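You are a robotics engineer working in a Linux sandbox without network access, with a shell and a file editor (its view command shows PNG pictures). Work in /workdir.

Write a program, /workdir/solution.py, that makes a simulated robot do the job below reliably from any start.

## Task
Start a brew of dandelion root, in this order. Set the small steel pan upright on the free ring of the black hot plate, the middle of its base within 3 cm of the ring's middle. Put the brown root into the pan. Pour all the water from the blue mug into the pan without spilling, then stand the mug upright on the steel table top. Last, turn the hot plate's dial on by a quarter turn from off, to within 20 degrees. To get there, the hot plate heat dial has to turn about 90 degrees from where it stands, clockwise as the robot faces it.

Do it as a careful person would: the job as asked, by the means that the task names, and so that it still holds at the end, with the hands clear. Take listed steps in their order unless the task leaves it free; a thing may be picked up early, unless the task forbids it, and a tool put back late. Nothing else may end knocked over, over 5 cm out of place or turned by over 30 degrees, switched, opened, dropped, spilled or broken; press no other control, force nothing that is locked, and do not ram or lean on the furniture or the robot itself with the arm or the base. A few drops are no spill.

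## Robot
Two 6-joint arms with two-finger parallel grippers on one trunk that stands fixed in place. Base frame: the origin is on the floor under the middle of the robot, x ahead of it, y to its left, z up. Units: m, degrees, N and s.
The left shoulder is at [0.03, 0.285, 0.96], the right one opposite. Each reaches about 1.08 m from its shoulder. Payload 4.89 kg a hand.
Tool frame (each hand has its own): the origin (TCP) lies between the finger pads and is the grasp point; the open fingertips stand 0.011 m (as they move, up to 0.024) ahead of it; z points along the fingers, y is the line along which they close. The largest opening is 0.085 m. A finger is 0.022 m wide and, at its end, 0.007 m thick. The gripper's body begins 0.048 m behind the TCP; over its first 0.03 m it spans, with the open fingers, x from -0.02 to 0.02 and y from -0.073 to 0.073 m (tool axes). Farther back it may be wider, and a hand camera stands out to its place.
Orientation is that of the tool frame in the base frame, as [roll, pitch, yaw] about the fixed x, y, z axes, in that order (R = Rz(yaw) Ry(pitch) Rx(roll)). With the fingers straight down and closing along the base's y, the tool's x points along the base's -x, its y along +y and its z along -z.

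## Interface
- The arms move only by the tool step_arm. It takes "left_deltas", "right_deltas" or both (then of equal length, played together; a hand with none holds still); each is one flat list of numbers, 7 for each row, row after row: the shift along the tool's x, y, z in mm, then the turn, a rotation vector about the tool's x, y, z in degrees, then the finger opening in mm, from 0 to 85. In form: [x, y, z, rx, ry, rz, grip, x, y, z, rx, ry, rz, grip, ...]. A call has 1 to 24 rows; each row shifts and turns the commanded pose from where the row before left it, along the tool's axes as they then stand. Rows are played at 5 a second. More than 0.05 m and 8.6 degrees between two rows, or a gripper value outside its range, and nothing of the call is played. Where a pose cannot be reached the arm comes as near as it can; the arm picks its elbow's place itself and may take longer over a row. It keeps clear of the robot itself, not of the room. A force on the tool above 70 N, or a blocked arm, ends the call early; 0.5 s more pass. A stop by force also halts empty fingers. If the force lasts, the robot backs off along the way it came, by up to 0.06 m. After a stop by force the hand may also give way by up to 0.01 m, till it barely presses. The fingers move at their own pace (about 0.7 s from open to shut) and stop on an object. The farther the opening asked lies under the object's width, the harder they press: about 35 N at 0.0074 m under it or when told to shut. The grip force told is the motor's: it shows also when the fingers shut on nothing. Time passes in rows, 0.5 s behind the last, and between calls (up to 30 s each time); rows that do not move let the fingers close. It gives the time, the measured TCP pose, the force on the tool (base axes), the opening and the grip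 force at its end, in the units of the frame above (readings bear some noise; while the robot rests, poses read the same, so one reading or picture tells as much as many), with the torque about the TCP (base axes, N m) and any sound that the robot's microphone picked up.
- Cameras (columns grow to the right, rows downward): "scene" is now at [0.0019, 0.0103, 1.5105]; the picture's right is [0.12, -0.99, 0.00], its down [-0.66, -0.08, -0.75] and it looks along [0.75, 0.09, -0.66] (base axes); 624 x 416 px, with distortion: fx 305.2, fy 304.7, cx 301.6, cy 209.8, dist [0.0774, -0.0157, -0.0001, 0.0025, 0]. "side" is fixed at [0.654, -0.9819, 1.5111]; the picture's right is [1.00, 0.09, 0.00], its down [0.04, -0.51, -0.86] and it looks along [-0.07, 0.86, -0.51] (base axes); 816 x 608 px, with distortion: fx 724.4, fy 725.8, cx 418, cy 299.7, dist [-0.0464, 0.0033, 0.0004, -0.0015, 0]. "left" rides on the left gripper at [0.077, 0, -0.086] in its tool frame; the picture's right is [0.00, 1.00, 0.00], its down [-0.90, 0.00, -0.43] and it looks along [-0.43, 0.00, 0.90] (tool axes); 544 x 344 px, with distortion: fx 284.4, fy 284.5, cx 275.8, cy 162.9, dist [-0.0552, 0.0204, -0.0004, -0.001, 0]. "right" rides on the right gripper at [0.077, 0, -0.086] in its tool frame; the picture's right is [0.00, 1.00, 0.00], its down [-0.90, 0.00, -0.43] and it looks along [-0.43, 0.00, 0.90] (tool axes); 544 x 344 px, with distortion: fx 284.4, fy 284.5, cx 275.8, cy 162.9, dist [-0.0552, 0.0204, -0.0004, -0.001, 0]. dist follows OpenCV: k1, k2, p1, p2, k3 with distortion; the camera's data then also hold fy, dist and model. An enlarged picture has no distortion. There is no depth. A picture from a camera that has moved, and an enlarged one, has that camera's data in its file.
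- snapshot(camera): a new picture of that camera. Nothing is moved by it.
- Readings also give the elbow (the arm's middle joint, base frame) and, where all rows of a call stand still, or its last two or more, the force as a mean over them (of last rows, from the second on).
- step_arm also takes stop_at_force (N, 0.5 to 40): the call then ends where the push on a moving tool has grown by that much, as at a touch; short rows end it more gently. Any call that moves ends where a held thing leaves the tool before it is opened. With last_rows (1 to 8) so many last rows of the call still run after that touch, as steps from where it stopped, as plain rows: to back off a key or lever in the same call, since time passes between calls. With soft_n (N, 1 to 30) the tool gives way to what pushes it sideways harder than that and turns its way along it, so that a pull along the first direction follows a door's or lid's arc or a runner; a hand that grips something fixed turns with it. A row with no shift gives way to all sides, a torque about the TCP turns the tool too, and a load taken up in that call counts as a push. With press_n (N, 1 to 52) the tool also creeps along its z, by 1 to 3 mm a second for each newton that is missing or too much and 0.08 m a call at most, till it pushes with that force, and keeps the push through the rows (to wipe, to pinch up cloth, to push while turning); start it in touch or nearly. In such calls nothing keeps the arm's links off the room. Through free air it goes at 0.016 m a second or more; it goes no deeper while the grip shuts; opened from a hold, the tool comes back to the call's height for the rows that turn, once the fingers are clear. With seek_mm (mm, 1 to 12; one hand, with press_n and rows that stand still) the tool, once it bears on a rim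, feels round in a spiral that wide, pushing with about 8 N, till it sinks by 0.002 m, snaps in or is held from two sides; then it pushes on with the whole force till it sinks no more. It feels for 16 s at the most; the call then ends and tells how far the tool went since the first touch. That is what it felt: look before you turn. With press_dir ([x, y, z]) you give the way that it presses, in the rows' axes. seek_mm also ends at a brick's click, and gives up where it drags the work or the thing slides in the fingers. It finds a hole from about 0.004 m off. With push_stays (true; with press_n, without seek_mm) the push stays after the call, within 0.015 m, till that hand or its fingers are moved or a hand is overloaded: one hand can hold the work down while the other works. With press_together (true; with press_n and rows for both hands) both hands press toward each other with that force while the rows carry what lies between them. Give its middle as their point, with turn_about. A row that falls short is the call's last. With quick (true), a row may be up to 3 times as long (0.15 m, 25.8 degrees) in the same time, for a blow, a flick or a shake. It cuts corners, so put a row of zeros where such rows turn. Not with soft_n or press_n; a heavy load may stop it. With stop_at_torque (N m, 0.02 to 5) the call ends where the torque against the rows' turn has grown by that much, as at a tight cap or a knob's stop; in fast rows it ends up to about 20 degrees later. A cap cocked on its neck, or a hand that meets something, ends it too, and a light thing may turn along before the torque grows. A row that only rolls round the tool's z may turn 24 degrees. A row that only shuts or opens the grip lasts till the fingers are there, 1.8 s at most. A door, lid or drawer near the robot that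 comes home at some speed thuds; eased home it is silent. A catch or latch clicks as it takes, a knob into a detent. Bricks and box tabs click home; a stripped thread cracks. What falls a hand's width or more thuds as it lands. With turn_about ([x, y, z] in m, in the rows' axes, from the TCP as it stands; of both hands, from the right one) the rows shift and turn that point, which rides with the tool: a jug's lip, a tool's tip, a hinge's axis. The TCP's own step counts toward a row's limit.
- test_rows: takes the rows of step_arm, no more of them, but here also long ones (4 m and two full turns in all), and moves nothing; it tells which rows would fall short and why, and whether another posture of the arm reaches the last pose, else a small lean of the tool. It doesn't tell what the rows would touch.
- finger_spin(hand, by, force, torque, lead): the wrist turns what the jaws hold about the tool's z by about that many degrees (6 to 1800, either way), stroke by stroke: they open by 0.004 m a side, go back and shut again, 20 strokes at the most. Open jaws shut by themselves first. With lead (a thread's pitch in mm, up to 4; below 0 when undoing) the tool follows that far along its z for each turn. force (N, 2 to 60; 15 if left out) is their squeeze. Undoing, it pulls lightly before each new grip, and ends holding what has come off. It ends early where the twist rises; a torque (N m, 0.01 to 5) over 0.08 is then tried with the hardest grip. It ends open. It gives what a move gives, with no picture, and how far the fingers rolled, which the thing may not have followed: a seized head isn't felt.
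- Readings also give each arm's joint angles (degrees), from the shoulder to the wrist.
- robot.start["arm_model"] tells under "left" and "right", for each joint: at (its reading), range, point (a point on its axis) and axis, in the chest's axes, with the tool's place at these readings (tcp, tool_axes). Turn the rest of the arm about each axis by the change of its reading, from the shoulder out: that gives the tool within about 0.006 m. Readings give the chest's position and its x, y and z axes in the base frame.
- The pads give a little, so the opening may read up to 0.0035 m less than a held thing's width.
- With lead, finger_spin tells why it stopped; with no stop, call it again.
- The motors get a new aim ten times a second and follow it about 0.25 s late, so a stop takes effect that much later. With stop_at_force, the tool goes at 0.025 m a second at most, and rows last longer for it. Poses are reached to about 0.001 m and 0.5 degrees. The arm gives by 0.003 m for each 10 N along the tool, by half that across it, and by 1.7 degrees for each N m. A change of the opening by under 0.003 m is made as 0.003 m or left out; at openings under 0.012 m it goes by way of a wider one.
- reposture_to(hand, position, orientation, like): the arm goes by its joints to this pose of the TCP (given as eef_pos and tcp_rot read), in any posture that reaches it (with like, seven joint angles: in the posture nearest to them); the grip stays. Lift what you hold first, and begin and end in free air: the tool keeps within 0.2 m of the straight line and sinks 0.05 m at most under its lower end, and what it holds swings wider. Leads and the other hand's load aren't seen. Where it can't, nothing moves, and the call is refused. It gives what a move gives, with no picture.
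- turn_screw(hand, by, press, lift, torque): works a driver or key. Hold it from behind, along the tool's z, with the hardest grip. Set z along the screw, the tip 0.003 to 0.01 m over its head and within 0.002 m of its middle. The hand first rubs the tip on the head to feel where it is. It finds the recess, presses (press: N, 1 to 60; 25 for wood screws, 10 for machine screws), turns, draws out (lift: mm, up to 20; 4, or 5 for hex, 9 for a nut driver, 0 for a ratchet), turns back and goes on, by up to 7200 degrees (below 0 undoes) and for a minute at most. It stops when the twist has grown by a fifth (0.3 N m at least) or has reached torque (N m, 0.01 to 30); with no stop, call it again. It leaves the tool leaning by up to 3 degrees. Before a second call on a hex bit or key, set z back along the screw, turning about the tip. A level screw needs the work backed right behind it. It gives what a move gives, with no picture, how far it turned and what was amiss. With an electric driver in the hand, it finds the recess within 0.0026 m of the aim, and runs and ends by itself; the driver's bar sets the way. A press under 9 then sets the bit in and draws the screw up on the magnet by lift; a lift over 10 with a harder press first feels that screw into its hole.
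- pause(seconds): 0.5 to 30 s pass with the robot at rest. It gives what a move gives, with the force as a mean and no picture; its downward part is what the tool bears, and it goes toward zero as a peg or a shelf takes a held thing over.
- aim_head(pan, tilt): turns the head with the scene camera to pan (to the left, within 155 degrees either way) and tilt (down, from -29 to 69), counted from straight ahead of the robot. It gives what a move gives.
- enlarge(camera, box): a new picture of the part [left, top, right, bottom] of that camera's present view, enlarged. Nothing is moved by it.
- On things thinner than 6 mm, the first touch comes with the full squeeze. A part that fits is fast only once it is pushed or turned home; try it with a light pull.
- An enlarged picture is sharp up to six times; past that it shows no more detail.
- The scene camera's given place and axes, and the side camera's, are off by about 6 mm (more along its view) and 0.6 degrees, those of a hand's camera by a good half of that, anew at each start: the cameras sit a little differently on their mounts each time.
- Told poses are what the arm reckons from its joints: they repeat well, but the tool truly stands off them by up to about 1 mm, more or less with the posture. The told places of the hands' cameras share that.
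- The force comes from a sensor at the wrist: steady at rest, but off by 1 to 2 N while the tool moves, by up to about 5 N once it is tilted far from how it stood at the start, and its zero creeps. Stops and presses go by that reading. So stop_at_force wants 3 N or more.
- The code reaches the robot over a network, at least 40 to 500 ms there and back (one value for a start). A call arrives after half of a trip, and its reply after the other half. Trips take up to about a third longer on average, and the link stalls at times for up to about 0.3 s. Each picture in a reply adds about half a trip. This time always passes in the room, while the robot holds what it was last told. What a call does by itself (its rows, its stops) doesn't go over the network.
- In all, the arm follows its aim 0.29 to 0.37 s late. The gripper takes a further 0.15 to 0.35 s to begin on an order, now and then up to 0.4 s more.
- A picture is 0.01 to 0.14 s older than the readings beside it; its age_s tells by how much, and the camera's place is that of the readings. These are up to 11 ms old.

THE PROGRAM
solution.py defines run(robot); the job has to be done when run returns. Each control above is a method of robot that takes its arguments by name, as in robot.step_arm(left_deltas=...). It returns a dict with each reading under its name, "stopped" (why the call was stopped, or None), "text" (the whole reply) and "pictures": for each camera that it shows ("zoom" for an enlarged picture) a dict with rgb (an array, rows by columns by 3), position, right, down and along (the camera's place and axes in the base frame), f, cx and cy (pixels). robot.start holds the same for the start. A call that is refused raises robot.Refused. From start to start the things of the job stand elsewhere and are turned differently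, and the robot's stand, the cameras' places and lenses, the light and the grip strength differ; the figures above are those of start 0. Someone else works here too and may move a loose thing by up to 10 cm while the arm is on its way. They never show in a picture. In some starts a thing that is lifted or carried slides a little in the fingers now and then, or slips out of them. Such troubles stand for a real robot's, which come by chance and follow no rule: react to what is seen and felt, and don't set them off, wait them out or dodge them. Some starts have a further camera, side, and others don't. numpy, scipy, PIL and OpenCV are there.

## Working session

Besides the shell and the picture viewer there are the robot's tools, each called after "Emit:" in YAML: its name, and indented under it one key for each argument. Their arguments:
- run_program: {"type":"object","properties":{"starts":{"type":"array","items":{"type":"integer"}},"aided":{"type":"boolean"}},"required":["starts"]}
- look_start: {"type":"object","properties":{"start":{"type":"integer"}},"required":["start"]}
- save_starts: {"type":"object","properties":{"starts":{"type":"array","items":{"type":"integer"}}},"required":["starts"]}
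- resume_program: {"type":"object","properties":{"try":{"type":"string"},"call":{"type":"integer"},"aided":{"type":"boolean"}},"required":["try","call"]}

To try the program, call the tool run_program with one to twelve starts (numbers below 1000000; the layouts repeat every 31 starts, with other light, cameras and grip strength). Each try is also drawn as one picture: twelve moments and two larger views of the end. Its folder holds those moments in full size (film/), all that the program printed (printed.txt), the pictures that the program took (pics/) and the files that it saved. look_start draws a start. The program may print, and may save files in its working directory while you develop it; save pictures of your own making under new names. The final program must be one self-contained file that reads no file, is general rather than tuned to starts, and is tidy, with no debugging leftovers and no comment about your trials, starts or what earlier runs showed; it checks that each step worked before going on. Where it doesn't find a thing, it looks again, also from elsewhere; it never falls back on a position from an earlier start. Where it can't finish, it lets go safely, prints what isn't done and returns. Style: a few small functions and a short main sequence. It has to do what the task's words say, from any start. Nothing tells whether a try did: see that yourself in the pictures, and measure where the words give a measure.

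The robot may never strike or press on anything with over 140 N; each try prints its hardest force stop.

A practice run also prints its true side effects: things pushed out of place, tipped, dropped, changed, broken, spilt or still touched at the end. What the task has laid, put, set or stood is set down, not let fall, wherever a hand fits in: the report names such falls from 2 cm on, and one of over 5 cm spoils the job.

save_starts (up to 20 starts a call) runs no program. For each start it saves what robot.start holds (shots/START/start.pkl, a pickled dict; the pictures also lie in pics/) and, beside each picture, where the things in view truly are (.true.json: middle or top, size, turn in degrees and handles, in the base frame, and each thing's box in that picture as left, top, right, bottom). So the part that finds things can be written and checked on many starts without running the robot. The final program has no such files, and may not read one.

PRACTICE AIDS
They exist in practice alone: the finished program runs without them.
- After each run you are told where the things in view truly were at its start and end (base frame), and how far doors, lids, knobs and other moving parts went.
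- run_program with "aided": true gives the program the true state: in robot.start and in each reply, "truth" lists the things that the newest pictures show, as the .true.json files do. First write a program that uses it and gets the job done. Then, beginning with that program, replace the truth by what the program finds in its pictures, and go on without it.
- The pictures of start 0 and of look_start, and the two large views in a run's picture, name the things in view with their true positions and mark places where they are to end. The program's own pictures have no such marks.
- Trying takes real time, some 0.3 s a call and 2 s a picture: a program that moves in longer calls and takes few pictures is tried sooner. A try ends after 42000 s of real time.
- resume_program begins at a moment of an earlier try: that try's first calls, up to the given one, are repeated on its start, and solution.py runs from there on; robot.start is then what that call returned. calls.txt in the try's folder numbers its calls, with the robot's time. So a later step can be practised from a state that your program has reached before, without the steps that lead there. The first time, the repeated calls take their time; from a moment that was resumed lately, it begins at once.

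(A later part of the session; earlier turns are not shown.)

Emit:
run_program:
  starts: [43,44,45,46,47,48,50,51,52,53,54,55]
  aided: true

```text
start 43: the program ran to its end; ended at 225 s after 96 calls; force stops 0; side effects: none; picture: runs/036_start43/film.png
truly, at the start (base frame, m): milk pan middle [0.806, 0.16, 0.949], turned 180.0 degrees; hot plate top [0.815, -0.15, 0.965], turned -90.0 degrees; dandelion root middle [0.586, -0.144, 0.908], turned 85.0 degrees; enamel mug middle [0.583, 0.103, 0.94], turned 0.0 degrees; cooking table top top [0.824, 0.2, 0.9], turned -90.0 degrees; hot plate heat dial middle [0.619, -0.23, 0.937], turned to 210.0 degrees (shut 210.0, open 0.0); mini oven temperature dial middle [0.683, 0.318, 1.092], turned to -0.0 degrees (shut 0.0, open 270.0); hot plate middle [0.795, -0.15, 0.932], turned -90.0 degrees
truly, at the end (base frame, m): milk pan middle [0.822, -0.075, 1.014], turned 88.0 degrees; hot plate top [0.815, -0.149, 0.965], turned -90.0 degrees; dandelion root middle [0.809, -0.163, 1.005], turned 125.0 degrees; pan top [0.816, -0.15, 0.97], turned 88.0 degrees; enamel mug middle [0.669, 0.14, 0.94], turned 12.0 degrees; cooking table top top [0.824, 0.2, 0.9], turned -90.0 degrees; hot plate heat dial middle [0.618, -0.228, 0.937], turned to 120.1 degrees (shut 210.0, open 0.0)
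truly, parts that move: hot plate heat dial turns from 210 (shut) to 0 (open) degrees: 210 at the start, 120.1 to 210 on the way, 120.1 at the end; mini oven temperature dial turns from 0 (shut) to 270 (open) degrees: -0 at the start, -0 to -0 on the way, -0 at the end; mini oven timer dial turns from 0 (shut) to 270 (open) degrees: -0 at the start, -0 to -0 on the way, -0 at the end; mini oven door turns from 0 (shut) to 88 (open) degrees: -0 at the start, -0 to -0 on the way, -0 at the end; kettle switch turns from 0 (shut) to 14 (open) degrees: 0 at the start, 0 to 0 on the way, 0 at the end

start 44: the program ran to its end; ended at 198 s after 95 calls; force stops 0; side effects: none; picture: runs/036_start44/film.png
truly, at the start (base frame, m): milk pan middle [0.702, 0.083, 0.949], turned 180.0 degrees; hot plate top [0.815, -0.25, 0.965], turned -90.0 degrees; dandelion root middle [0.57, -0.2, 0.908], turned 80.0 degrees; pan top [0.777, 0.08, 0.905], turned 180.0 degrees; enamel mug middle [0.596, 0.261, 0.94], turned 119.0 degrees; cooking table top top [0.824, 0.1, 0.9], turned -90.0 degrees; hot plate heat dial middle [0.619, -0.33, 0.937], turned to 210.0 degrees (shut 210.0, open 0.0); mini oven temperature dial middle [0.683, 0.219, 1.092], turned to -0.0 degrees (shut 0.0, open 270.0); mini oven timer dial middle [0.683, 0.219, 0.994], turned to -0.0 degrees (shut 0.0, open 270.0); hot plate middle [0.795, -0.25, 0.932], turned -90.0 degrees; mini oven door middle [0.697, 0.439, 1.043], turned to -0.0 degrees (shut 0.0, open 88.0)
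truly, at the end (base frame, m): milk pan middle [0.776, -0.308, 1.014], turned -121.0 degrees; hot plate top [0.815, -0.25, 0.965], turned -90.0 degrees; dandelion root middle [0.82, -0.251, 1.004], turned 91.0 degrees; pan top [0.817, -0.246, 0.97], turned -121.0 degrees; enamel mug middle [0.639, 0.044, 0.94], turned 158.0 degrees; cooking table top top [0.824, 0.1, 0.9], turned -90.0 degrees; hot plate heat dial middle [0.618, -0.329, 0.937], turned to 119.9 degrees (shut 210.0, open 0.0)
truly, parts that move: hot plate heat dial turns from 210 (shut) to 0 (open) degrees: 210 at the start, 119.9 to 210 on the way, 119.9 at the end; mini oven temperature dial turns from 0 (shut) to 270 (open) degrees: -0 at the start, -0 to -0 on the way, -0 at the end; mini oven timer dial turns from 0 (shut) to 270 (open) degrees: -0 at the start, -0 to -0 on the way, -0 at the end; mini oven door turns from 0 (shut) to 88 (open) degrees: -0 at the start, -0 to -0 on the way, -0 at the end; kettle lid turns from 0 (shut) to 82 (open) degrees: -0 at the start, -0 to -0 on the way, -0 at the end; kettle switch turns from 0 (shut) to 14 (open) degrees: 0 at the start, 0 to 0 on the way, 0 at the end

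start 45: the program ran to its end; ended at 211 s after 102 calls; force stops 0; side effects: none; picture: runs/036_start45/film.png
truly, at the start (base frame, m): milk pan middle [0.716, -0.569, 0.949], turned 135.0 degrees; hot plate top [0.471, -0.753, 0.965], turned -135.0 degrees; dandelion root middle [0.439, -0.434, 0.908], turned 10.0 degrees; enamel mug middle [0.679, -0.197, 0.94], turned -124.0 degrees; cooking table top top [0.724, -0.512, 0.9], turned -135.0 degrees; hot plate heat dial middle [0.275, -0.67, 0.937], turned to 210.0 degrees (shut 210.0, open 0.0); mini oven temperature dial middle [0.708, -0.328, 1.092], turned to -0.0 degrees (shut 0.0, open 270.0); hot plate middle [0.456, -0.739, 0.932], turned -135.0 degrees
truly, at the end (base frame, m): milk pan middle [0.398, -0.762, 1.014], turned -165.0 degrees; hot plate top [0.471, -0.752, 0.965], turned -135.0 degrees; dandelion root middle [0.463, -0.741, 1.004], turned 20.0 degrees; pan top [0.471, -0.746, 0.97], turned -165.0 degrees; enamel mug middle [0.552, -0.445, 0.94], turned -67.0 degrees; cooking table top top [0.724, -0.512, 0.9], turned -135.0 degrees; hot plate heat dial middle [0.276, -0.669, 0.937], turned to 119.6 degrees (shut 210.0, open 0.0); hot plate middle [0.456, -0.738, 0.932], turned -135.0 degrees
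truly, parts that move: hot plate heat dial turns from 210 (shut) to 0 (open) degrees: 210 at the start, 119.6 to 210 on the way, 119.6 at the end; mini oven temperature dial turns from 0 (shut) to 270 (open) degrees: -0 at the start, -0 to -0 on the way, -0 at the end; mini oven timer dial turns from 0 (shut) to 270 (open) degrees: -0 at the start, -0 to -0 on the way, -0 at the end; mini oven door turns from 0 (shut) to 88 (open) degrees: -0 at the start, -0 to -0 on the way, -0 at the end

start 46: the program ran to its end; ended at 232 s after 104 calls; force stops 0; side effects: none; picture: runs/036_start46/film.png
truly, at the start (base frame, m): milk pan middle [0.819, 0.11, 0.949], turned 180.0 degrees; hot plate top [0.815, -0.15, 0.965], turned -90.0 degrees; dandelion root middle [0.576, 0.185, 0.908], turned 131.0 degrees; enamel mug middle [0.598, 0.328, 0.94], turned 42.0 degrees; cooking table top top [0.824, 0.2, 0.9], turned -90.0 degrees; hot plate heat dial middle [0.619, -0.23, 0.937], turned to 210.0 degrees (shut 210.0, open 0.0); mini oven temperature dial middle [0.683, 0.318, 1.092], turned to -0.0 degrees (shut 0.0, open 270.0); mini oven timer dial middle [0.683, 0.318, 0.994], turned to -0.0 degrees (shut 0.0, open 270.0)
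truly, at the end (base frame, m): milk pan middle [0.774, -0.207, 1.014], turned -121.0 degrees; hot plate top [0.815, -0.15, 0.965], turned -90.0 degrees; dandelion root middle [0.809, -0.154, 1.006], turned 118.0 degrees; pan top [0.816, -0.144, 0.97], turned -121.0 degrees; enamel mug middle [0.664, 0.139, 0.94], turned 16.0 degrees; cooking table top top [0.824, 0.2, 0.9], turned -90.0 degrees; hot plate heat dial middle [0.619, -0.23, 0.937], turned to 120.0 degrees (shut 210.0, open 0.0)
truly, parts that move: hot plate heat dial turns from 210 (shut) to 0 (open) degrees: 210 at the start, 120 to 210 on the way, 120 at the end; mini oven temperature dial turns from 0 (shut) to 270 (open) degrees: -0 at the start, -0 to -0 on the way, -0 at the end; mini oven timer dial turns from 0 (shut) to 270 (open) degrees: -0 at the start, -0 to -0 on the way, -0 at the end; mini oven door turns from 0 (shut) to 88 (open) degrees: -0 at the start, -0 to -0 on the way, -0 at the end
there is no free way for the arm. I'll try again.

start 47: the program ran to its end; ended at 263 s after 112 calls; force stops 0; side effects: none; picture: runs/036_start47/film.png
truly, at the start (base frame, m): milk pan middle [0.863, 0.029, 0.949], turned 180.0 degrees; hot plate top [0.865, -0.2, 0.965], turned -90.0 degrees; dandelion root middle [0.627, -0.138, 0.908], turned 66.0 degrees; enamel mug middle [0.663, 0.297, 0.94], turned -84.0 degrees; cooking table top top [0.874, 0.15, 0.9], turned -90.0 degrees; hot plate heat dial middle [0.669, -0.28, 0.937], turned to 210.0 degrees (shut 210.0, open 0.0); mini oven temperature dial middle [0.733, 0.268, 1.092], turned to -0.0 degrees (shut 0.0, open 270.0); mini oven timer dial middle [0.733, 0.268, 0.994], turned to -0.0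 degrees (shut 0.0, open 270.0); mini oven door middle [0.747, 0.489, 1.043], turned to -0.0 degrees (shut 0.0, open 88.0)
truly, at the end (base frame, m): milk pan middle [0.82, -0.265, 1.014], turned -120.0 degrees; hot plate top [0.865, -0.201, 0.965], turned -90.0 degrees; dandelion root middle [0.858, -0.212, 1.005], turned 121.0 degrees; pan top [0.861, -0.202, 0.97], turned -120.0 degrees; enamel mug middle [0.682, 0.085, 0.94], turned -173.0 degrees; cooking table top top [0.874, 0.15, 0.9], turned -90.0 degrees; hot plate heat dial middle [0.669, -0.281, 0.937], turned to 120.2 degrees (shut 210.0, open 0.0)
truly, parts that move: hot plate heat dial turns from 210 (shut) to 0 (open) degrees: 210 at the start, 120.2 to 210 on the way, 120.2 at the end; mini oven temperature dial turns from 0 (shut) to 270 (open) degrees: -0 at the start, -0 to -0 on the way, -0 at the end; mini oven timer dial turns from 0 (shut) to 270 (open) degrees: -0 at the start, -0 to -0 on the way, -0 at the end; mini oven door turns from 0 (shut) to 88 (open) degrees: -0 at the start, -0 to -0 on the way, -0 at the end; kettle lid turns from 0 (shut) to 82 (open) degrees: -0 at the start, -0 to -0 on the way, -0 at the end; kettle switch turns from 0 (shut) to 14 (open) degrees: 0 at the start, 0 to 0 on the way, 0 at the end

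start 48: the program ran to its end; ended at 198 s after 96 calls; force stops 0; side effects: spilled 6 ml or g; something was spilt; picture: runs/036_start48/film.png
truly, at the start (base frame, m): milk pan middle [0.907, 0.086, 0.949], turned 180.0 degrees; hot plate top [0.865, -0.2, 0.965], turned -90.0 degrees; dandelion root middle [0.599, -0.06, 0.908], turned -85.0 degrees; enamel mug middle [0.648, 0.373, 0.94], turned 8.0 degrees; cooking table top top [0.874, 0.15, 0.9], turned -90.0 degrees; hot plate heat dial middle [0.669, -0.28, 0.937], turned to 210.0 degrees (shut 210.0, open 0.0); mini oven temperature dial middle [0.733, 0.268, 1.092], turned to -0.0 degrees (shut 0.0, open 270.0); mini oven timer dial middle [0.733, 0.268, 0.994], turned to -0.0 degrees (shut 0.0, open 270.0)
truly, at the end (base frame, m): milk pan middle [0.864, -0.131, 1.014], turned 93.0 degrees; hot plate top [0.865, -0.2, 0.965], turned -90.0 degrees; dandelion root middle [0.868, -0.198, 1.005], turned -82.0 degrees; pan top [0.865, -0.206, 0.97], turned 93.0 degrees; enamel mug middle [0.714, 0.093, 0.94], turned 14.0 degrees; cooking table top top [0.874, 0.15, 0.9], turned -90.0 degrees; hot plate heat dial middle [0.669, -0.28, 0.937], turned to 119.5 degrees (shut 210.0, open 0.0)
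truly, parts that move: hot plate heat dial turns from 210 (shut) to 0 (open) degrees: 210 at the start, 119.5 to 210 on the way, 119.5 at the end; mini oven temperature dial turns from 0 (shut) to 270 (open) degrees: -0 at the start, -0 to -0 on the way, -0 at the end; mini oven timer dial turns from 0 (shut) to 270 (open) degrees: -0 at the start, -0 to -0 on the way, -0 at the end; mini oven door turns from 0 (shut) to 88 (open) degrees: -0 at the start, -0 to -0 on the way, -0 at the end; kettle lid turns from 0 (shut) to 82 (open) degrees: -0 at the start, -0 to -0 on the way, -0 at the end; kettle switch turns from 0 (shut) to 14 (open) degrees: 0 at the start, 0 to 0 on the way, 0 at the end

start 50: the program ran to its end; ended at 237 s after 95 calls; force stops 0; side effects: none; picture: runs/036_start50/film.png
truly, at the start (base frame, m): milk pan middle [0.865, 0.033, 0.949], turned 180.0 degrees; hot plate top [0.815, -0.25, 0.965], turned -90.0 degrees; dandelion root middle [0.638, -0.015, 0.908], turned -34.0 degrees; enamel mug middle [0.603, 0.277, 0.94], turned -108.0 degrees; cooking table top top [0.824, 0.1, 0.9], turned -90.0 degrees; hot plate heat dial middle [0.619, -0.33, 0.937], turned to 210.0 degrees (shut 210.0, open 0.0); mini oven temperature dial middle [0.683, 0.219, 1.092], turned to -0.0 degrees (shut 0.0, open 270.0); mini oven timer dial middle [0.683, 0.219, 0.994], turned to -0.0 degrees (shut 0.0, open 270.0); mini oven door middle [0.697, 0.439, 1.043], turned to -0.0 degrees (shut 0.0, open 88.0)
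truly, at the end (base frame, m): milk pan middle [0.78, -0.311, 1.014], turned -121.0 degrees; hot plate top [0.815, -0.25, 0.965], turned -90.0 degrees; dandelion root middle [0.826, -0.24, 1.004], turned -58.0 degrees; pan top [0.822, -0.248, 0.97], turned -121.0 degrees; enamel mug middle [0.636, 0.022, 0.94], turned -157.0 degrees; cooking table top top [0.824, 0.1, 0.9], turned -90.0 degrees; hot plate heat dial middle [0.618, -0.329, 0.937], turned to 120.5 degrees (shut 210.0, open 0.0)
truly, parts that move: hot plate heat dial turns from 210 (shut) to 0 (open) degrees: 210 at the start, 120.5 to 210 on the way, 120.5 at the end; mini oven temperature dial turns from 0 (shut) to 270 (open) degrees: -0 at the start, -0 to -0 on the way, -0 at the end; mini oven timer dial turns from 0 (shut) to 270 (open) degrees: -0 at the start, -0 to -0 on the way, -0 at the end; mini oven door turns from 0 (shut) to 88 (open) degrees: -0 at the start, -0 to -0 on the way, -0 at the end; kettle switch turns from 0 (shut) to 14 (open) degrees: 0 at the start, 0 to 0 on the way, 0 at the end

start 51: the program ran to its end; ended at 197 s after 101 calls; force stops 0; side effects: pan tipped; picture: runs/036_start51/film.png
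truly, at the start (base frame, m): milk pan middle [0.844, 0.06, 0.949], turned 180.0 degrees; hot plate top [0.815, -0.2, 0.965], turned -90.0 degrees; dandelion root middle [0.564, 0.161, 0.908], turned -57.0 degrees; enamel mug middle [0.61, 0.341, 0.94], turned -173.0 degrees; cooking table top top [0.824, 0.15, 0.9], turned -90.0 degrees; hot plate heat dial middle [0.619, -0.28, 0.937], turned to 210.0 degrees (shut 210.0, open 0.0); mini oven temperature dial middle [0.683, 0.268, 1.092], turned to -0.0 degrees (shut 0.0, open 270.0); mini oven timer dial middle [0.683, 0.268, 0.994], turned to -0.0 degrees (shut 0.0, open 270.0)
truly, at the end (base frame, m): milk pan middle [0.789, 0.034, 0.941], turned 161.0 degrees; hot plate top [0.815, -0.2, 0.965], turned -90.0 degrees; dandelion root middle [0.564, 0.161, 0.908], turned -57.0 degrees; pan top [0.857, -0.02, 0.945], turned 161.0 degrees; enamel mug middle [0.61, 0.341, 0.94], turned -173.0 degrees; cooking table top top [0.824, 0.15, 0.9], turned -90.0 degrees; hot plate heat dial middle [0.618, -0.28, 0.937], turned to 210.0 degrees (shut 210.0, open 0.0); mini oven temperature dial middle [0.683, 0.268, 1.092], turned to -0.0 degrees (shut 0.0, open 270.0); mini oven timer dial middle [0.683, 0.268, 0.994], turned to -0.0 degrees (shut 0.0, open 270.0); hot plate middle [0.795, -0.2, 0.932], turned -90.0 degrees
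truly, parts that move: hot plate heat dial turns from 210 (shut) to 0 (open) degrees: 210 at the start, 210 to 210 on the way, 210 at the end; mini oven temperature dial turns from 0 (shut) to 270 (open) degrees: -0 at the start, -0 to -0 on the way, -0 at the end; mini oven timer dial turns from 0 (shut) to 270 (open) degrees: -0 at the start, -0 to -0 on the way, -0 at the end; mini oven door turns from 0 (shut) to 88 (open) degrees: -0 at the start, -0 to -0 on the way, -0 at the end
   STOP 19 play<move<go<carry<stand<move_vessel<set_pan stopped in row 19 (right hand): the held thing left the tool; the commanded pose is now the measured one
the arm was stopped: stopped in row 19 (right hand): the held thing left the tool; the commanded pose is now the measured one. I'll try again.
I can't find the pan. I'll try again.
I can't find the pan. I'll try again.
I can't find the pan. I'll try again.
Stopping, as that went wrong too often.
Not done: set the pan on the ring; put the root into the pan; pour the water; stand the mug on the table; turn the dial.

start 52: the program ran to its end; ended at 239 s after 114 calls; force stops 0; side effects: none; picture: runs/036_start52/film.png
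truly, at the start (base frame, m): milk pan middle [0.855, 0.118, 0.949], turned 180.0 degrees; hot plate top [0.815, -0.2, 0.965], turned -90.0 degrees; dandelion root middle [0.58, -0.127, 0.908], turned -100.0 degrees; enamel mug middle [0.622, 0.327, 0.94], turned -109.0 degrees; cooking table top top [0.824, 0.15, 0.9], turned -90.0 degrees; hot plate heat dial middle [0.619, -0.28, 0.937], turned to 210.0 degrees (shut 210.0, open 0.0); mini oven temperature dial middle [0.683, 0.268, 1.092], turned to -0.0 degrees (shut 0.0, open 270.0); mini oven timer dial middle [0.683, 0.268, 0.994], turned to -0.0 degrees (shut 0.0, open 270.0); mini oven door middle [0.697, 0.489, 1.043], turned to -0.0 degrees (shut 0.0, open 88.0)
truly, at the end (base frame, m): milk pan middle [0.774, -0.255, 1.014], turned -128.0 degrees; hot plate top [0.815, -0.2, 0.965], turned -90.0 degrees; dandelion root middle [0.823, -0.198, 1.001], turned -59.0 degrees; pan top [0.823, -0.198, 0.97], turned -128.0 degrees; enamel mug middle [0.633, 0.083, 0.94], turned 172.0 degrees; cooking table top top [0.824, 0.15, 0.9], turned -90.0 degrees; hot plate heat dial middle [0.618, -0.28, 0.937], turned to 119.9 degrees (shut 210.0, open 0.0)
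truly, parts that move: hot plate heat dial turns from 210 (shut) to 0 (open) degrees: 210 at the start, 119.9 to 210 on the way, 119.9 at the end; mini oven temperature dial turns from 0 (shut) to 270 (open) degrees: -0 at the start, -0 to -0 on the way, -0 at the end; mini oven timer dial turns from 0 (shut) to 270 (open) degrees: -0 at the start, -0 to -0 on the way, -0 at the end; mini oven door turns from 0 (shut) to 88 (open) degrees: -0 at the start, -0 to -0 on the way, -0 at the end; kettle switch turns from 0 (shut) to 14 (open) degrees: 0 at the start, 0 to 0 on the way, 0 at the end

start 53: the program ran to its end; ended at 203 s after 104 calls; force stops 0; side effects: none; picture: runs/036_start53/film.png
truly, at the start (base frame, m): milk pan middle [0.823, 0.135, 0.949], turned 180.0 degrees; hot plate top [0.815, -0.15, 0.965], turned -90.0 degrees; dandelion root middle [0.568, 0.148, 0.908], turned -54.0 degrees; enamel mug middle [0.579, 0.288, 0.94], turned 167.0 degrees; cooking table top top [0.824, 0.2, 0.9], turned -90.0 degrees; hot plate heat dial middle [0.619, -0.23, 0.937], turned to 210.0 degrees (shut 210.0, open 0.0); mini oven temperature dial middle [0.683, 0.318, 1.092], turned to -0.0 degrees (shut 0.0, open 270.0); mini oven timer dial middle [0.683, 0.318, 0.994], turned to -0.0 degrees (shut 0.0, open 270.0); mini oven door middle [0.697, 0.539, 1.043], turned to -0.0 degrees (shut 0.0, open 88.0)
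truly, at the end (base frame, m): milk pan middle [0.77, -0.211, 1.014], turned -129.0 degrees; hot plate top [0.815, -0.151, 0.965], turned -90.0 degrees; dandelion root middle [0.819, -0.15, 1.003], turned -65.0 degrees; pan top [0.819, -0.155, 0.97], turned -129.0 degrees; enamel mug middle [0.626, 0.135, 0.94], turned 150.0 degrees; cooking table top top [0.824, 0.2, 0.9], turned -90.0 degrees; hot plate heat dial middle [0.619, -0.231, 0.937], turned to 120.2 degrees (shut 210.0, open 0.0)
truly, parts that move: hot plate heat dial turns from 210 (shut) to 0 (open) degrees: 210 at the start, 120.2 to 210 on the way, 120.2 at the end; mini oven temperature dial turns from 0 (shut) to 270 (open) degrees: -0 at the start, -0 to -0 on the way, -0 at the end; mini oven timer dial turns from 0 (shut) to 270 (open) degrees: -0 at the start, -0 to -0 on the way, -0 at the end; mini oven door turns from 0 (shut) to 88 (open) degrees: -0 at the start, -0 to -0 on the way, -0 at the end; kettle lid turns from 0 (shut) to 82 (open) degrees: -0 at the start, -0 to -0 on the way, -0 at the end; kettle switch turns from 0 (shut) to 14 (open) degrees: 0 at the start, 0 to 0 on the way, 0 at the end
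the pan seems to have been moved. I'll try again.

start 54: the program ran to its end; ended at 251 s after 123 calls; force stops 0; side effects: none; picture: runs/036_start54/film.png
truly, at the start (base frame, m): milk pan middle [0.857, 0.011, 0.949], turned 180.0 degrees; hot plate top [0.865, -0.25, 0.965], turned -90.0 degrees; dandelion root middle [0.617, -0.019, 0.908], turned 129.0 degrees; enamel mug middle [0.65, 0.115, 0.94], turned 90.0 degrees; cooking table top top [0.874, 0.1, 0.9], turned -90.0 degrees; hot plate heat dial middle [0.669, -0.33, 0.937], turned to 210.0 degrees (shut 210.0, open 0.0); mini oven temperature dial middle [0.733, 0.219, 1.092], turned to -0.0 degrees (shut 0.0, open 270.0)
truly, at the end (base frame, m): milk pan middle [0.897, -0.187, 1.014], turned 65.0 degrees; hot plate top [0.865, -0.25, 0.965], turned -90.0 degrees; dandelion root middle [0.868, -0.254, 1.006], turned 122.0 degrees; pan top [0.862, -0.254, 0.97], turned 65.0 degrees; enamel mug middle [0.713, 0.046, 0.94], turned 36.0 degrees; cooking table top top [0.874, 0.1, 0.9], turned -90.0 degrees; hot plate heat dial middle [0.669, -0.33, 0.937], turned to 120.4 degrees (shut 210.0, open 0.0)
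truly, parts that move: hot plate heat dial turns from 210 (shut) to 0 (open) degrees: 210 at the start, 120.3 to 210 on the way, 120.4 at the end; mini oven temperature dial turns from 0 (shut) to 270 (open) degrees: -0 at the start, -0 to -0 on the way, -0 at the end; mini oven timer dial turns from 0 (shut) to 270 (open) degrees: -0 at the start, -0 to -0 on the way, -0 at the end; kettle lid turns from 0 (shut) to 82 (open) degrees: -0 at the start, -0 to -0 on the way, -0 at the end; mini oven door turns from 0 (shut) to 88 (open) degrees: -0 at the start, -0 to -0 on the way, -0 at the end; kettle switch turns from 0 (shut) to 14 (open) degrees: 0 at the start, 0 to 0 on the way, 0 at the end
there is no free way for the arm. I'll try again.
the pan seems to have been moved. I'll try again.
the pan stands off the ring. I'll try again.

start 55: the program ran to its end; ended at 199 s after 94 calls; force stops 0; side effects: none; picture: runs/036_start55/film.png
truly, at the start (base frame, m): milk pan middle [0.805, -0.015, 0.949], turned 180.0 degrees; hot plate top [0.815, -0.25, 0.965], turned -90.0 degrees; dandelion root middle [0.565, -0.042, 0.908], turned 105.0 degrees; enamel mug middle [0.624, 0.184, 0.94], turned 2.0 degrees; cooking table top top [0.824, 0.1, 0.9], turned -90.0 degrees; hot plate heat dial middle [0.619, -0.33, 0.937], turned to 210.0 degrees (shut 210.0, open 0.0); mini oven temperature dial middle [0.683, 0.219, 1.092], turned to -0.0 degrees (shut 0.0, open 270.0); hot plate middle [0.795, -0.25, 0.932], turned -90.0 degrees; mini oven timer dial middle [0.683, 0.219, 0.994], turned to -0.0 degrees (shut 0.0, open 270.0)
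truly, at the end (base frame, m): milk pan middle [0.773, -0.317, 1.014], turned -122.0 degrees; hot plate top [0.815, -0.251, 0.965], turned -90.0 degrees; dandelion root middle [0.822, -0.258, 1.004], turned 119.0 degrees; pan top [0.816, -0.255, 0.97], turned -122.0 degrees; enamel mug middle [0.664, 0.015, 0.94], turned -38.0 degrees; cooking table top top [0.824, 0.1, 0.9], turned -90.0 degrees; hot plate heat dial middle [0.619, -0.331, 0.937], turned to 119.9 degrees (shut 210.0, open 0.0)
truly, parts that move: hot plate heat dial turns from 210 (shut) to 0 (open) degrees: 210 at the start, 119.9 to 210 on the way, 119.9 at the end; mini oven temperature dial turns from 0 (shut) to 270 (open) degrees: -0 at the start, -0 to -0 on the way, -0 at the end; mini oven timer dial turns from 0 (shut) to 270 (open) degrees: -0 at the start, -0 to -0 on the way, -0 at the end; kettle lid turns from 0 (shut) to 82 (open) degrees: -0 at the start, -0 to -0 on the way, -0 at the end; mini oven door turns from 0 (shut) to 88 (open) degrees: -0 at the start, -0 to -0 on the way, -0 at the end; kettle switch turns from 0 (shut) to 14 (open) degrees: 0 at the start, 0 to 0 on the way, 0 at the end
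```

```bash
cd /workdir; ls; ls runs | tail -30; wc dev/p_*.py; cat dev/p_core.py
```

```text
__pycache__
dev
pics
runs
shots
solution.py
start0
026_start35
026_start36
026_start37
026_start38
026_start39
026_start41
026_start42
026_start43
026_start49
027_start34
028_start34
029_start34
030_start34
031_start34
032_start34
033_start34
034_start34
035_start34
036_start43
036_start44
036_start45
036_start46
036_start47
036_start48
036_start50
036_start51
036_start52
036_start53
036_start54
036_start55
  259  1550 11644 dev/p_core.py
   60   317  3383 dev/p_debug.py
   42   181  2425 dev/p_hand0.py
  366  1718 16764 dev/p_job.py
  165  1266  9000 dev/p_plan.py
  277  1802 14167 dev/p_see.py
   23   133  1126 dev/p_stub.py
 1192  6967 58509 total
from collections import namedtuple
from functools import partial
from itertools import product

import cv2
import numpy as np
from scipy.spatial.transform import Rotation

# ---------------------------------------------------------------- poses (4x4 matrices; m, degrees)


def shift(x=0.0, y=0.0, z=0.0):
    pose = np.eye(4)
    pose[:3, 3] = x, y, z
    return pose


def turn(x=0.0, y=0.0, z=0.0):
    pose = np.eye(4)
    pose[:3, :3] = Rotation.from_rotvec([x, y, z], degrees=True).as_matrix()
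    return pose


def inv(pose):
    return np.linalg.inv(pose)


def carry(pose, points):
    """Points given in the frame `pose`, in the frame that `pose` is given in."""
    return np.asarray(points, float) @ pose[:3, :3].T + pose[:3, 3]


def wrap(angle):
    return (angle + 180) % 360 - 180


def heading(pose):
    return np.degrees(np.arctan2(pose[1, 0], pose[0, 0]))


def aim(azimuth=0.0, lean=0.0):
    """Fingers down, leaning ahead by `lean` toward `azimuth`, the hand camera behind them."""
    return turn(z=azimuth) @ turn(y=180 - lean)


def gap(a, b):
    """Distance and angle between two poses."""
    cosine = (np.trace(a[:3, :3].T @ b[:3, :3]) - 1) / 2
    return np.linalg.norm(a[:3, 3] - b[:3, 3]), np.degrees(np.arccos(np.clip(cosine, -1, 1)))


def blend(a, b, parts):
    """The poses at these parts of the way from a to b."""
    parts = np.asarray(parts)[:, None]
    axis = Rotation.from_matrix(a[:3, :3].T @ b[:3, :3]).as_rotvec()
    poses = np.tile(np.eye(4), (len(parts), 1, 1))
    poses[:, :3, :3] = a[:3, :3] @ Rotation.from_rotvec(parts * axis).as_matrix()
    poses[:, :3, 3] = a[:3, 3] + parts * (b[:3, 3] - a[:3, 3])
    return poses


def between(path, step=0.04, twist=8.0):
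    """The path after its first pose, filled in so that no step is longer than given."""
    filled = []
    for a, b in zip(path, path[1:]):
        count = int(max(1, *np.ceil(np.divide(gap(a, b), (step, twist)))))
        filled.extend(blend(a, b, np.arange(1, count + 1) / count))
    return filled


def placed(poses, points):
    """Like carry, for many poses at once."""
    return np.asarray(points, float) @ poses[:, :3, :3].transpose(0, 2, 1) + poses[:, None, :3, 3]


def poses_at(points, turns=(0, 0, 0)):
    poses = np.tile(np.eye(4), (len(points), 1, 1))
    poses[:, :3, 3], poses[:, :3, :3] = points, Rotation.from_rotvec(turns, degrees=True).as_matrix()
    return poses


def nudges(x=0, y=0, z=0, roll=0, pitch=0, yaw=0):
    """Every combination of these shifts and turns, as poses."""
    table = np.stack(np.meshgrid(x, y, z, roll, pitch, yaw), -1).reshape(-1, 6).astype(float)
    return poses_at(table[:, :3], table[:, 3:])


def first(entry):
    return entry[0]


# ---------------------------------------------------------------- the workplace and its things

TABLE_Z, PLATE_Z = 0.9, 0.965
FURNITURE = [  # x, y, z spans from the floor under the ring's middle, x toward the wall
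    ((-0.291, 0.31), (-1.5, 0.95), (0.0, TABLE_Z)),        # table and counter
    ((-0.188, 0.15), (-0.145, 0.145), (TABLE_Z, 0.93)),    # hot plate, whose front slopes
    ((-0.18, 0.15), (-0.143, 0.143), (0.93, PLATE_Z)),
    ((-0.21, -0.18), (-0.097, -0.063), (0.92, 0.954)),     # its dial
    ((-0.122, 0.195), (0.425, 0.875), (TABLE_Z, 1.175)),   # oven
    ((-0.143, -0.12), (0.45, 0.49), (0.975, 1.11)),        # its dials
    ((-0.172, -0.12), (0.53, 0.855), (1.125, 1.15)),       # its handle
    ((0.24, 0.33), (-0.5, 0.4), (1.05, 1.19)),             # sockets
    ((0.31, 0.6), (-2.0, 2.0), (0.0, 3.0)),                # wall
    ((-0.12, 0.17), (-0.7, -0.38), (TABLE_Z, 1.16))]       # kettle
TRUNK = [((-0.11, -0.03), (-0.04, 0.04), (0.8, 1.45)), ((-0.11, 0.06), (-0.08, 0.08), (1.42, 1.6)),  # mast, head
         ((-0.12, 0.18), (-0.56, 0.56), (0.0, 0.8)),                                                  # beam
         ((-0.04, 0.16), (0.32, 0.52), (0.8, 1.03)), ((-0.04, 0.16), (-0.52, -0.32), (0.8, 1.03))]   # shoulders
DIAL = shift(-0.186, -0.08, 0.934) @ turn(y=12.7)  # its foot on the panel, x along its axis into the plate

# A vessel's frame lies in the middle of its base, with x toward its handle. Its parts are balls round handle and spout.
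Vessel = namedtuple("Vessel", "name middle wall rim height opening parts")
PAN = Vessel("pan", (0.03, 0, 0.07), 0.065, 0.070, 0.070, 32,
             np.r_[np.linspace((0.085, 0, 0.057, 0.015), (0.206, 0, 0.087, 0.015), 6), [(0, -0.07, 0.06, 0.015)]])
MUG = Vessel("mug", (0, 0, 0.08), 0.039, 0.043, 0.080, 44,
             np.array([(0.05, 0, 0.06, 0.011), (0.065, 0, 0.052, 0.011), (0.058, 0, 0.03, 0.011)]))
ROOT = namedtuple("Root", "name middle")("root", (0, 0, 0))  # its frame lies in its middle, with x toward the thick end


def block(frame, xs, ys, zs, rounding=0.0):
    """An obstacle: a box in `frame`, widened all round its z by `rounding`."""
    spans = np.array([xs, ys, zs], float)
    return inv(frame @ shift(*spans.mean(1))), np.ptp(spans, axis=1) / 2, rounding


def ball_blocks(frame, balls):
    return [block(frame, (x, x), (y, y), (z - r, z + r), r) for x, y, z, r in balls]


def vessel_blocks(vessel, pose):
    return [block(pose, (0, 0), (0, 0), (0, vessel.height), vessel.rim)] + ball_blocks(pose, vessel.parts)


def circle(radius, z=0.0, count=8):
    angles = np.arange(count) * 2 * np.pi / count
    return np.c_[radius * np.cos(angles), radius * np.sin(angles), np.full(count, z)]


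def vessel_balls(vessel, hold):
    """Balls round a vessel, in the frame of the tool that holds it at `hold`."""
    body = np.r_[circle(vessel.rim - 0.01, 0.01), circle(vessel.rim - 0.01, vessel.height - 0.01)]
    balls = np.r_[np.c_[body, np.full(len(body), 0.012)], vessel.parts]
    return np.c_[carry(inv(hold), balls[:, :3]), balls[:, 3]]


# ---------------------------------------------------------------- reach, room and routes

ARM_BASE = np.array([0.06, 0.42, 0.96])
UPPER_ARM, FOREARM, WRIST_ASIDE, WRIST_LINK, HAND_LENGTH = 0.425, 0.392, 0.134, 0.1, 0.242
JOINT_RANGE = np.array([[-165, -85, 14, -58, 18, -168], [165, 105, 156, 265, 162, 168]])
FINGER = [(0.017, 0.004, 0.011), (0.033, -0.022, 0.011), (0.045, -0.04, 0.011), (0.055, -0.064, 0.014)]
HAND_BALLS = np.array([(0, side * y, z, r) for y, z, r in FINGER for side in (1, -1)] + [  # x, y, z, radius
    (0, 0, -0.045, 0.021), (0, 0, -0.11, 0.04), (0, 0, -0.15, 0.042), (0, 0, -0.195, 0.046), (0, 0, -0.242, 0.06),
    (0.08, 0, -0.098, 0.024), (-0.043, 0, -0.088, 0.021), (-0.043, 0, -0.112, 0.021)])
NO_LOAD = np.zeros((0, 4))


def mirror(side):
    return np.array([1, 1 if side == "left" else -1, 1])


def posture(side, poses):
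    """For tool poses: the joint angles with the elbow up (NaN out of reach), and balls round the links."""
    tool_x, tool_z, tcp = (poses[:, :3, k] * mirror(side) for k in (0, 2, 3))
    wrist = tcp - HAND_LENGTH * tool_z - ARM_BASE
    with np.errstate(invalid="ignore"):
        pan = -np.arctan2(wrist[:, 1], wrist[:, 0]) - np.arcsin(WRIST_ASIDE / np.hypot(*wrist[:, :2].T))
        out, across = np.c_[np.cos(pan), -np.sin(pan), 0 * pan], np.c_[np.sin(pan), np.cos(pan), 0 * pan]
        link = np.cross(tool_z, across)
        link /= np.linalg.norm(link, axis=1, keepdims=True)
        knuckle = wrist - WRIST_LINK * link
        far, high = np.sum(knuckle * out, 1), knuckle[:, 2]
        bend = np.arccos((far ** 2 + high ** 2 - UPPER_ARM ** 2 - FOREARM ** 2) / (2 * UPPER_ARM * FOREARM))
    lift = np.arctan2(far, high) - np.arctan2(FOREARM * np.sin(bend), UPPER_ARM + FOREARM * np.cos(bend))
    pitch = lift + bend + np.arctan2(link[:, 2], np.sum(link * out, 1))
    swing = np.arccos(np.clip(-np.sum(tool_z * across, 1), -1, 1))
    roll = np.arctan2(np.sum(np.cross(link, tool_x) * tool_z, 1), -np.sum(link * tool_x, 1))
    elbow = UPPER_ARM * (out * np.sin(lift)[:, None] + np.outer(np.cos(lift), [0, 0, 1]))
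    outer = knuckle + WRIST_ASIDE * across
    spots = [knuckle, elbow - WRIST_ASIDE * across] + [elbow + k * (outer - elbow) for k in np.linspace(0, 1, 6)]
    links = (np.stack(spots, 1) + ARM_BASE) * mirror(side)
    return np.degrees(np.c_[pan, lift, bend, pitch, swing, roll]), links, [.06, .075, .07, .055, .05, .05, .05, .06]


def arm_blocks(side, pose):
    """An arm at rest, as an obstacle for the other."""
    _, (links,), radii = posture(side, pose[None])
    return ball_blocks(np.eye(4), np.c_[links, np.add(radii, 0.03)][[1, 2, 4, 6]]) + ball_blocks(pose, [(0, 0, -0.12, 0.13)])


def clearance(centres, radii, blocks):
    """For each set of balls, the least room between any of them and any of the blocks."""
    rooms = []
    for into_block, half, rounding in blocks:
        over = np.abs(carry(into_block, centres)) - half
        aside = np.linalg.norm(np.maximum(over[..., :2], 0), axis=-1) - rounding
        rooms.append(np.hypot(np.maximum(aside, 0), np.maximum(over[..., 2], 0)) - radii)
    return np.min(rooms, axis=(0, 2))


def ease_at(side, poses, blocks, load):
    """How well an arm can take these poses in turn: below 0 not at all, at 1 with room to spare."""
    joints, links, link_radii = posture(side, poses)
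    if np.isnan(joints).any() or np.abs(np.diff(joints, axis=0, prepend=joints[:1])).max() > 45:
        return np.full(len(poses), -9.0)
    spare = np.minimum(joints - JOINT_RANGE[0], JOINT_RANGE[1] - joints).min(1)
    balls = np.r_[HAND_BALLS, load]
    centres = np.einsum("nij,kj->nki", poses[:, :3, :3], balls[:, :3]) + poses[:, None, :3, 3]
    room = clearance(np.concatenate([centres, links], 1), np.r_[balls[:, 3], link_radii], blocks)
    return np.minimum(np.minimum(spare / 20, room / 0.03), 1.0)


def ease(side, path, blocks, load=NO_LOAD):
    return ease_at(side, np.array(path[:1] + between(path)), blocks, load).min()


def lifted(pose, by):
    return shift(z=by) @ pose


def ways(side, start, goal):
    """Paths to choose from: straight, higher, drawn in toward the arm, and untwisting the wrist half way."""
    def outward(pose):
        x, y, _ = pose[:3, 3] - ARM_BASE * mirror(side)
        return np.degrees(np.arctan2(y, x))

    def via(pose, height, draw):
        return shift(*carry(turn(z=outward(pose)), (-draw, 0, height - pose[2, 3]))) @ pose

    yield [start, goal]
    for rise, draw_start, draw_goal in product((0, 0.04, 0.09, 0.16, 0.26), *[(0, 0.07, 0.16, -0.07)] * 2):
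        height = max(start[2, 3], goal[2, 3]) + rise
        a, b = via(start, height, draw_start), via(goal, height, draw_goal)
        yield [start, a, b, goal]
        for end in (a, b):
            middle = shift(*(a + b)[:3, 3] / 2)
            middle[:3, :3] = turn(z=outward(middle) + 90 - heading(end @ turn(z=90)))[:3, :3] @ end[:3, :3]
            yield [start, a, middle, b, goal]


def route(side, start, goal, blocks, load=NO_LOAD):
    """The best way from start to goal, as (ease, path). Close to its ends it may be as tight as they are."""
    def length(path):
        return sum(np.dot(gap(a, b), (1, 0.002)) for a, b in zip(path, path[1:]))

    def score(path):
        poses = np.array(path[:1] + between(path, step=0.02))
        eases = ease_at(side, poses, blocks, load)
        gone = np.r_[0, np.cumsum(np.linalg.norm(np.diff(poses[:, :3, 3], axis=0), axis=1))]
        hoped = np.minimum(np.minimum(eases[0] + 8 * gone, eases[-1] + 8 * (gone[-1] - gone)), 1.0)
        least = np.minimum(hoped - 0.15, 0.0)
        return ((eases - least) / (hoped - least)).min() if eases.min() > -1 else -9.0

    best = (-10.0, None)
    for path in sorted(ways(side, start, goal), key=length):
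        best = max(best, (score(path), path), key=first)
        if best[0] > 0.85:
            break
    return best
```

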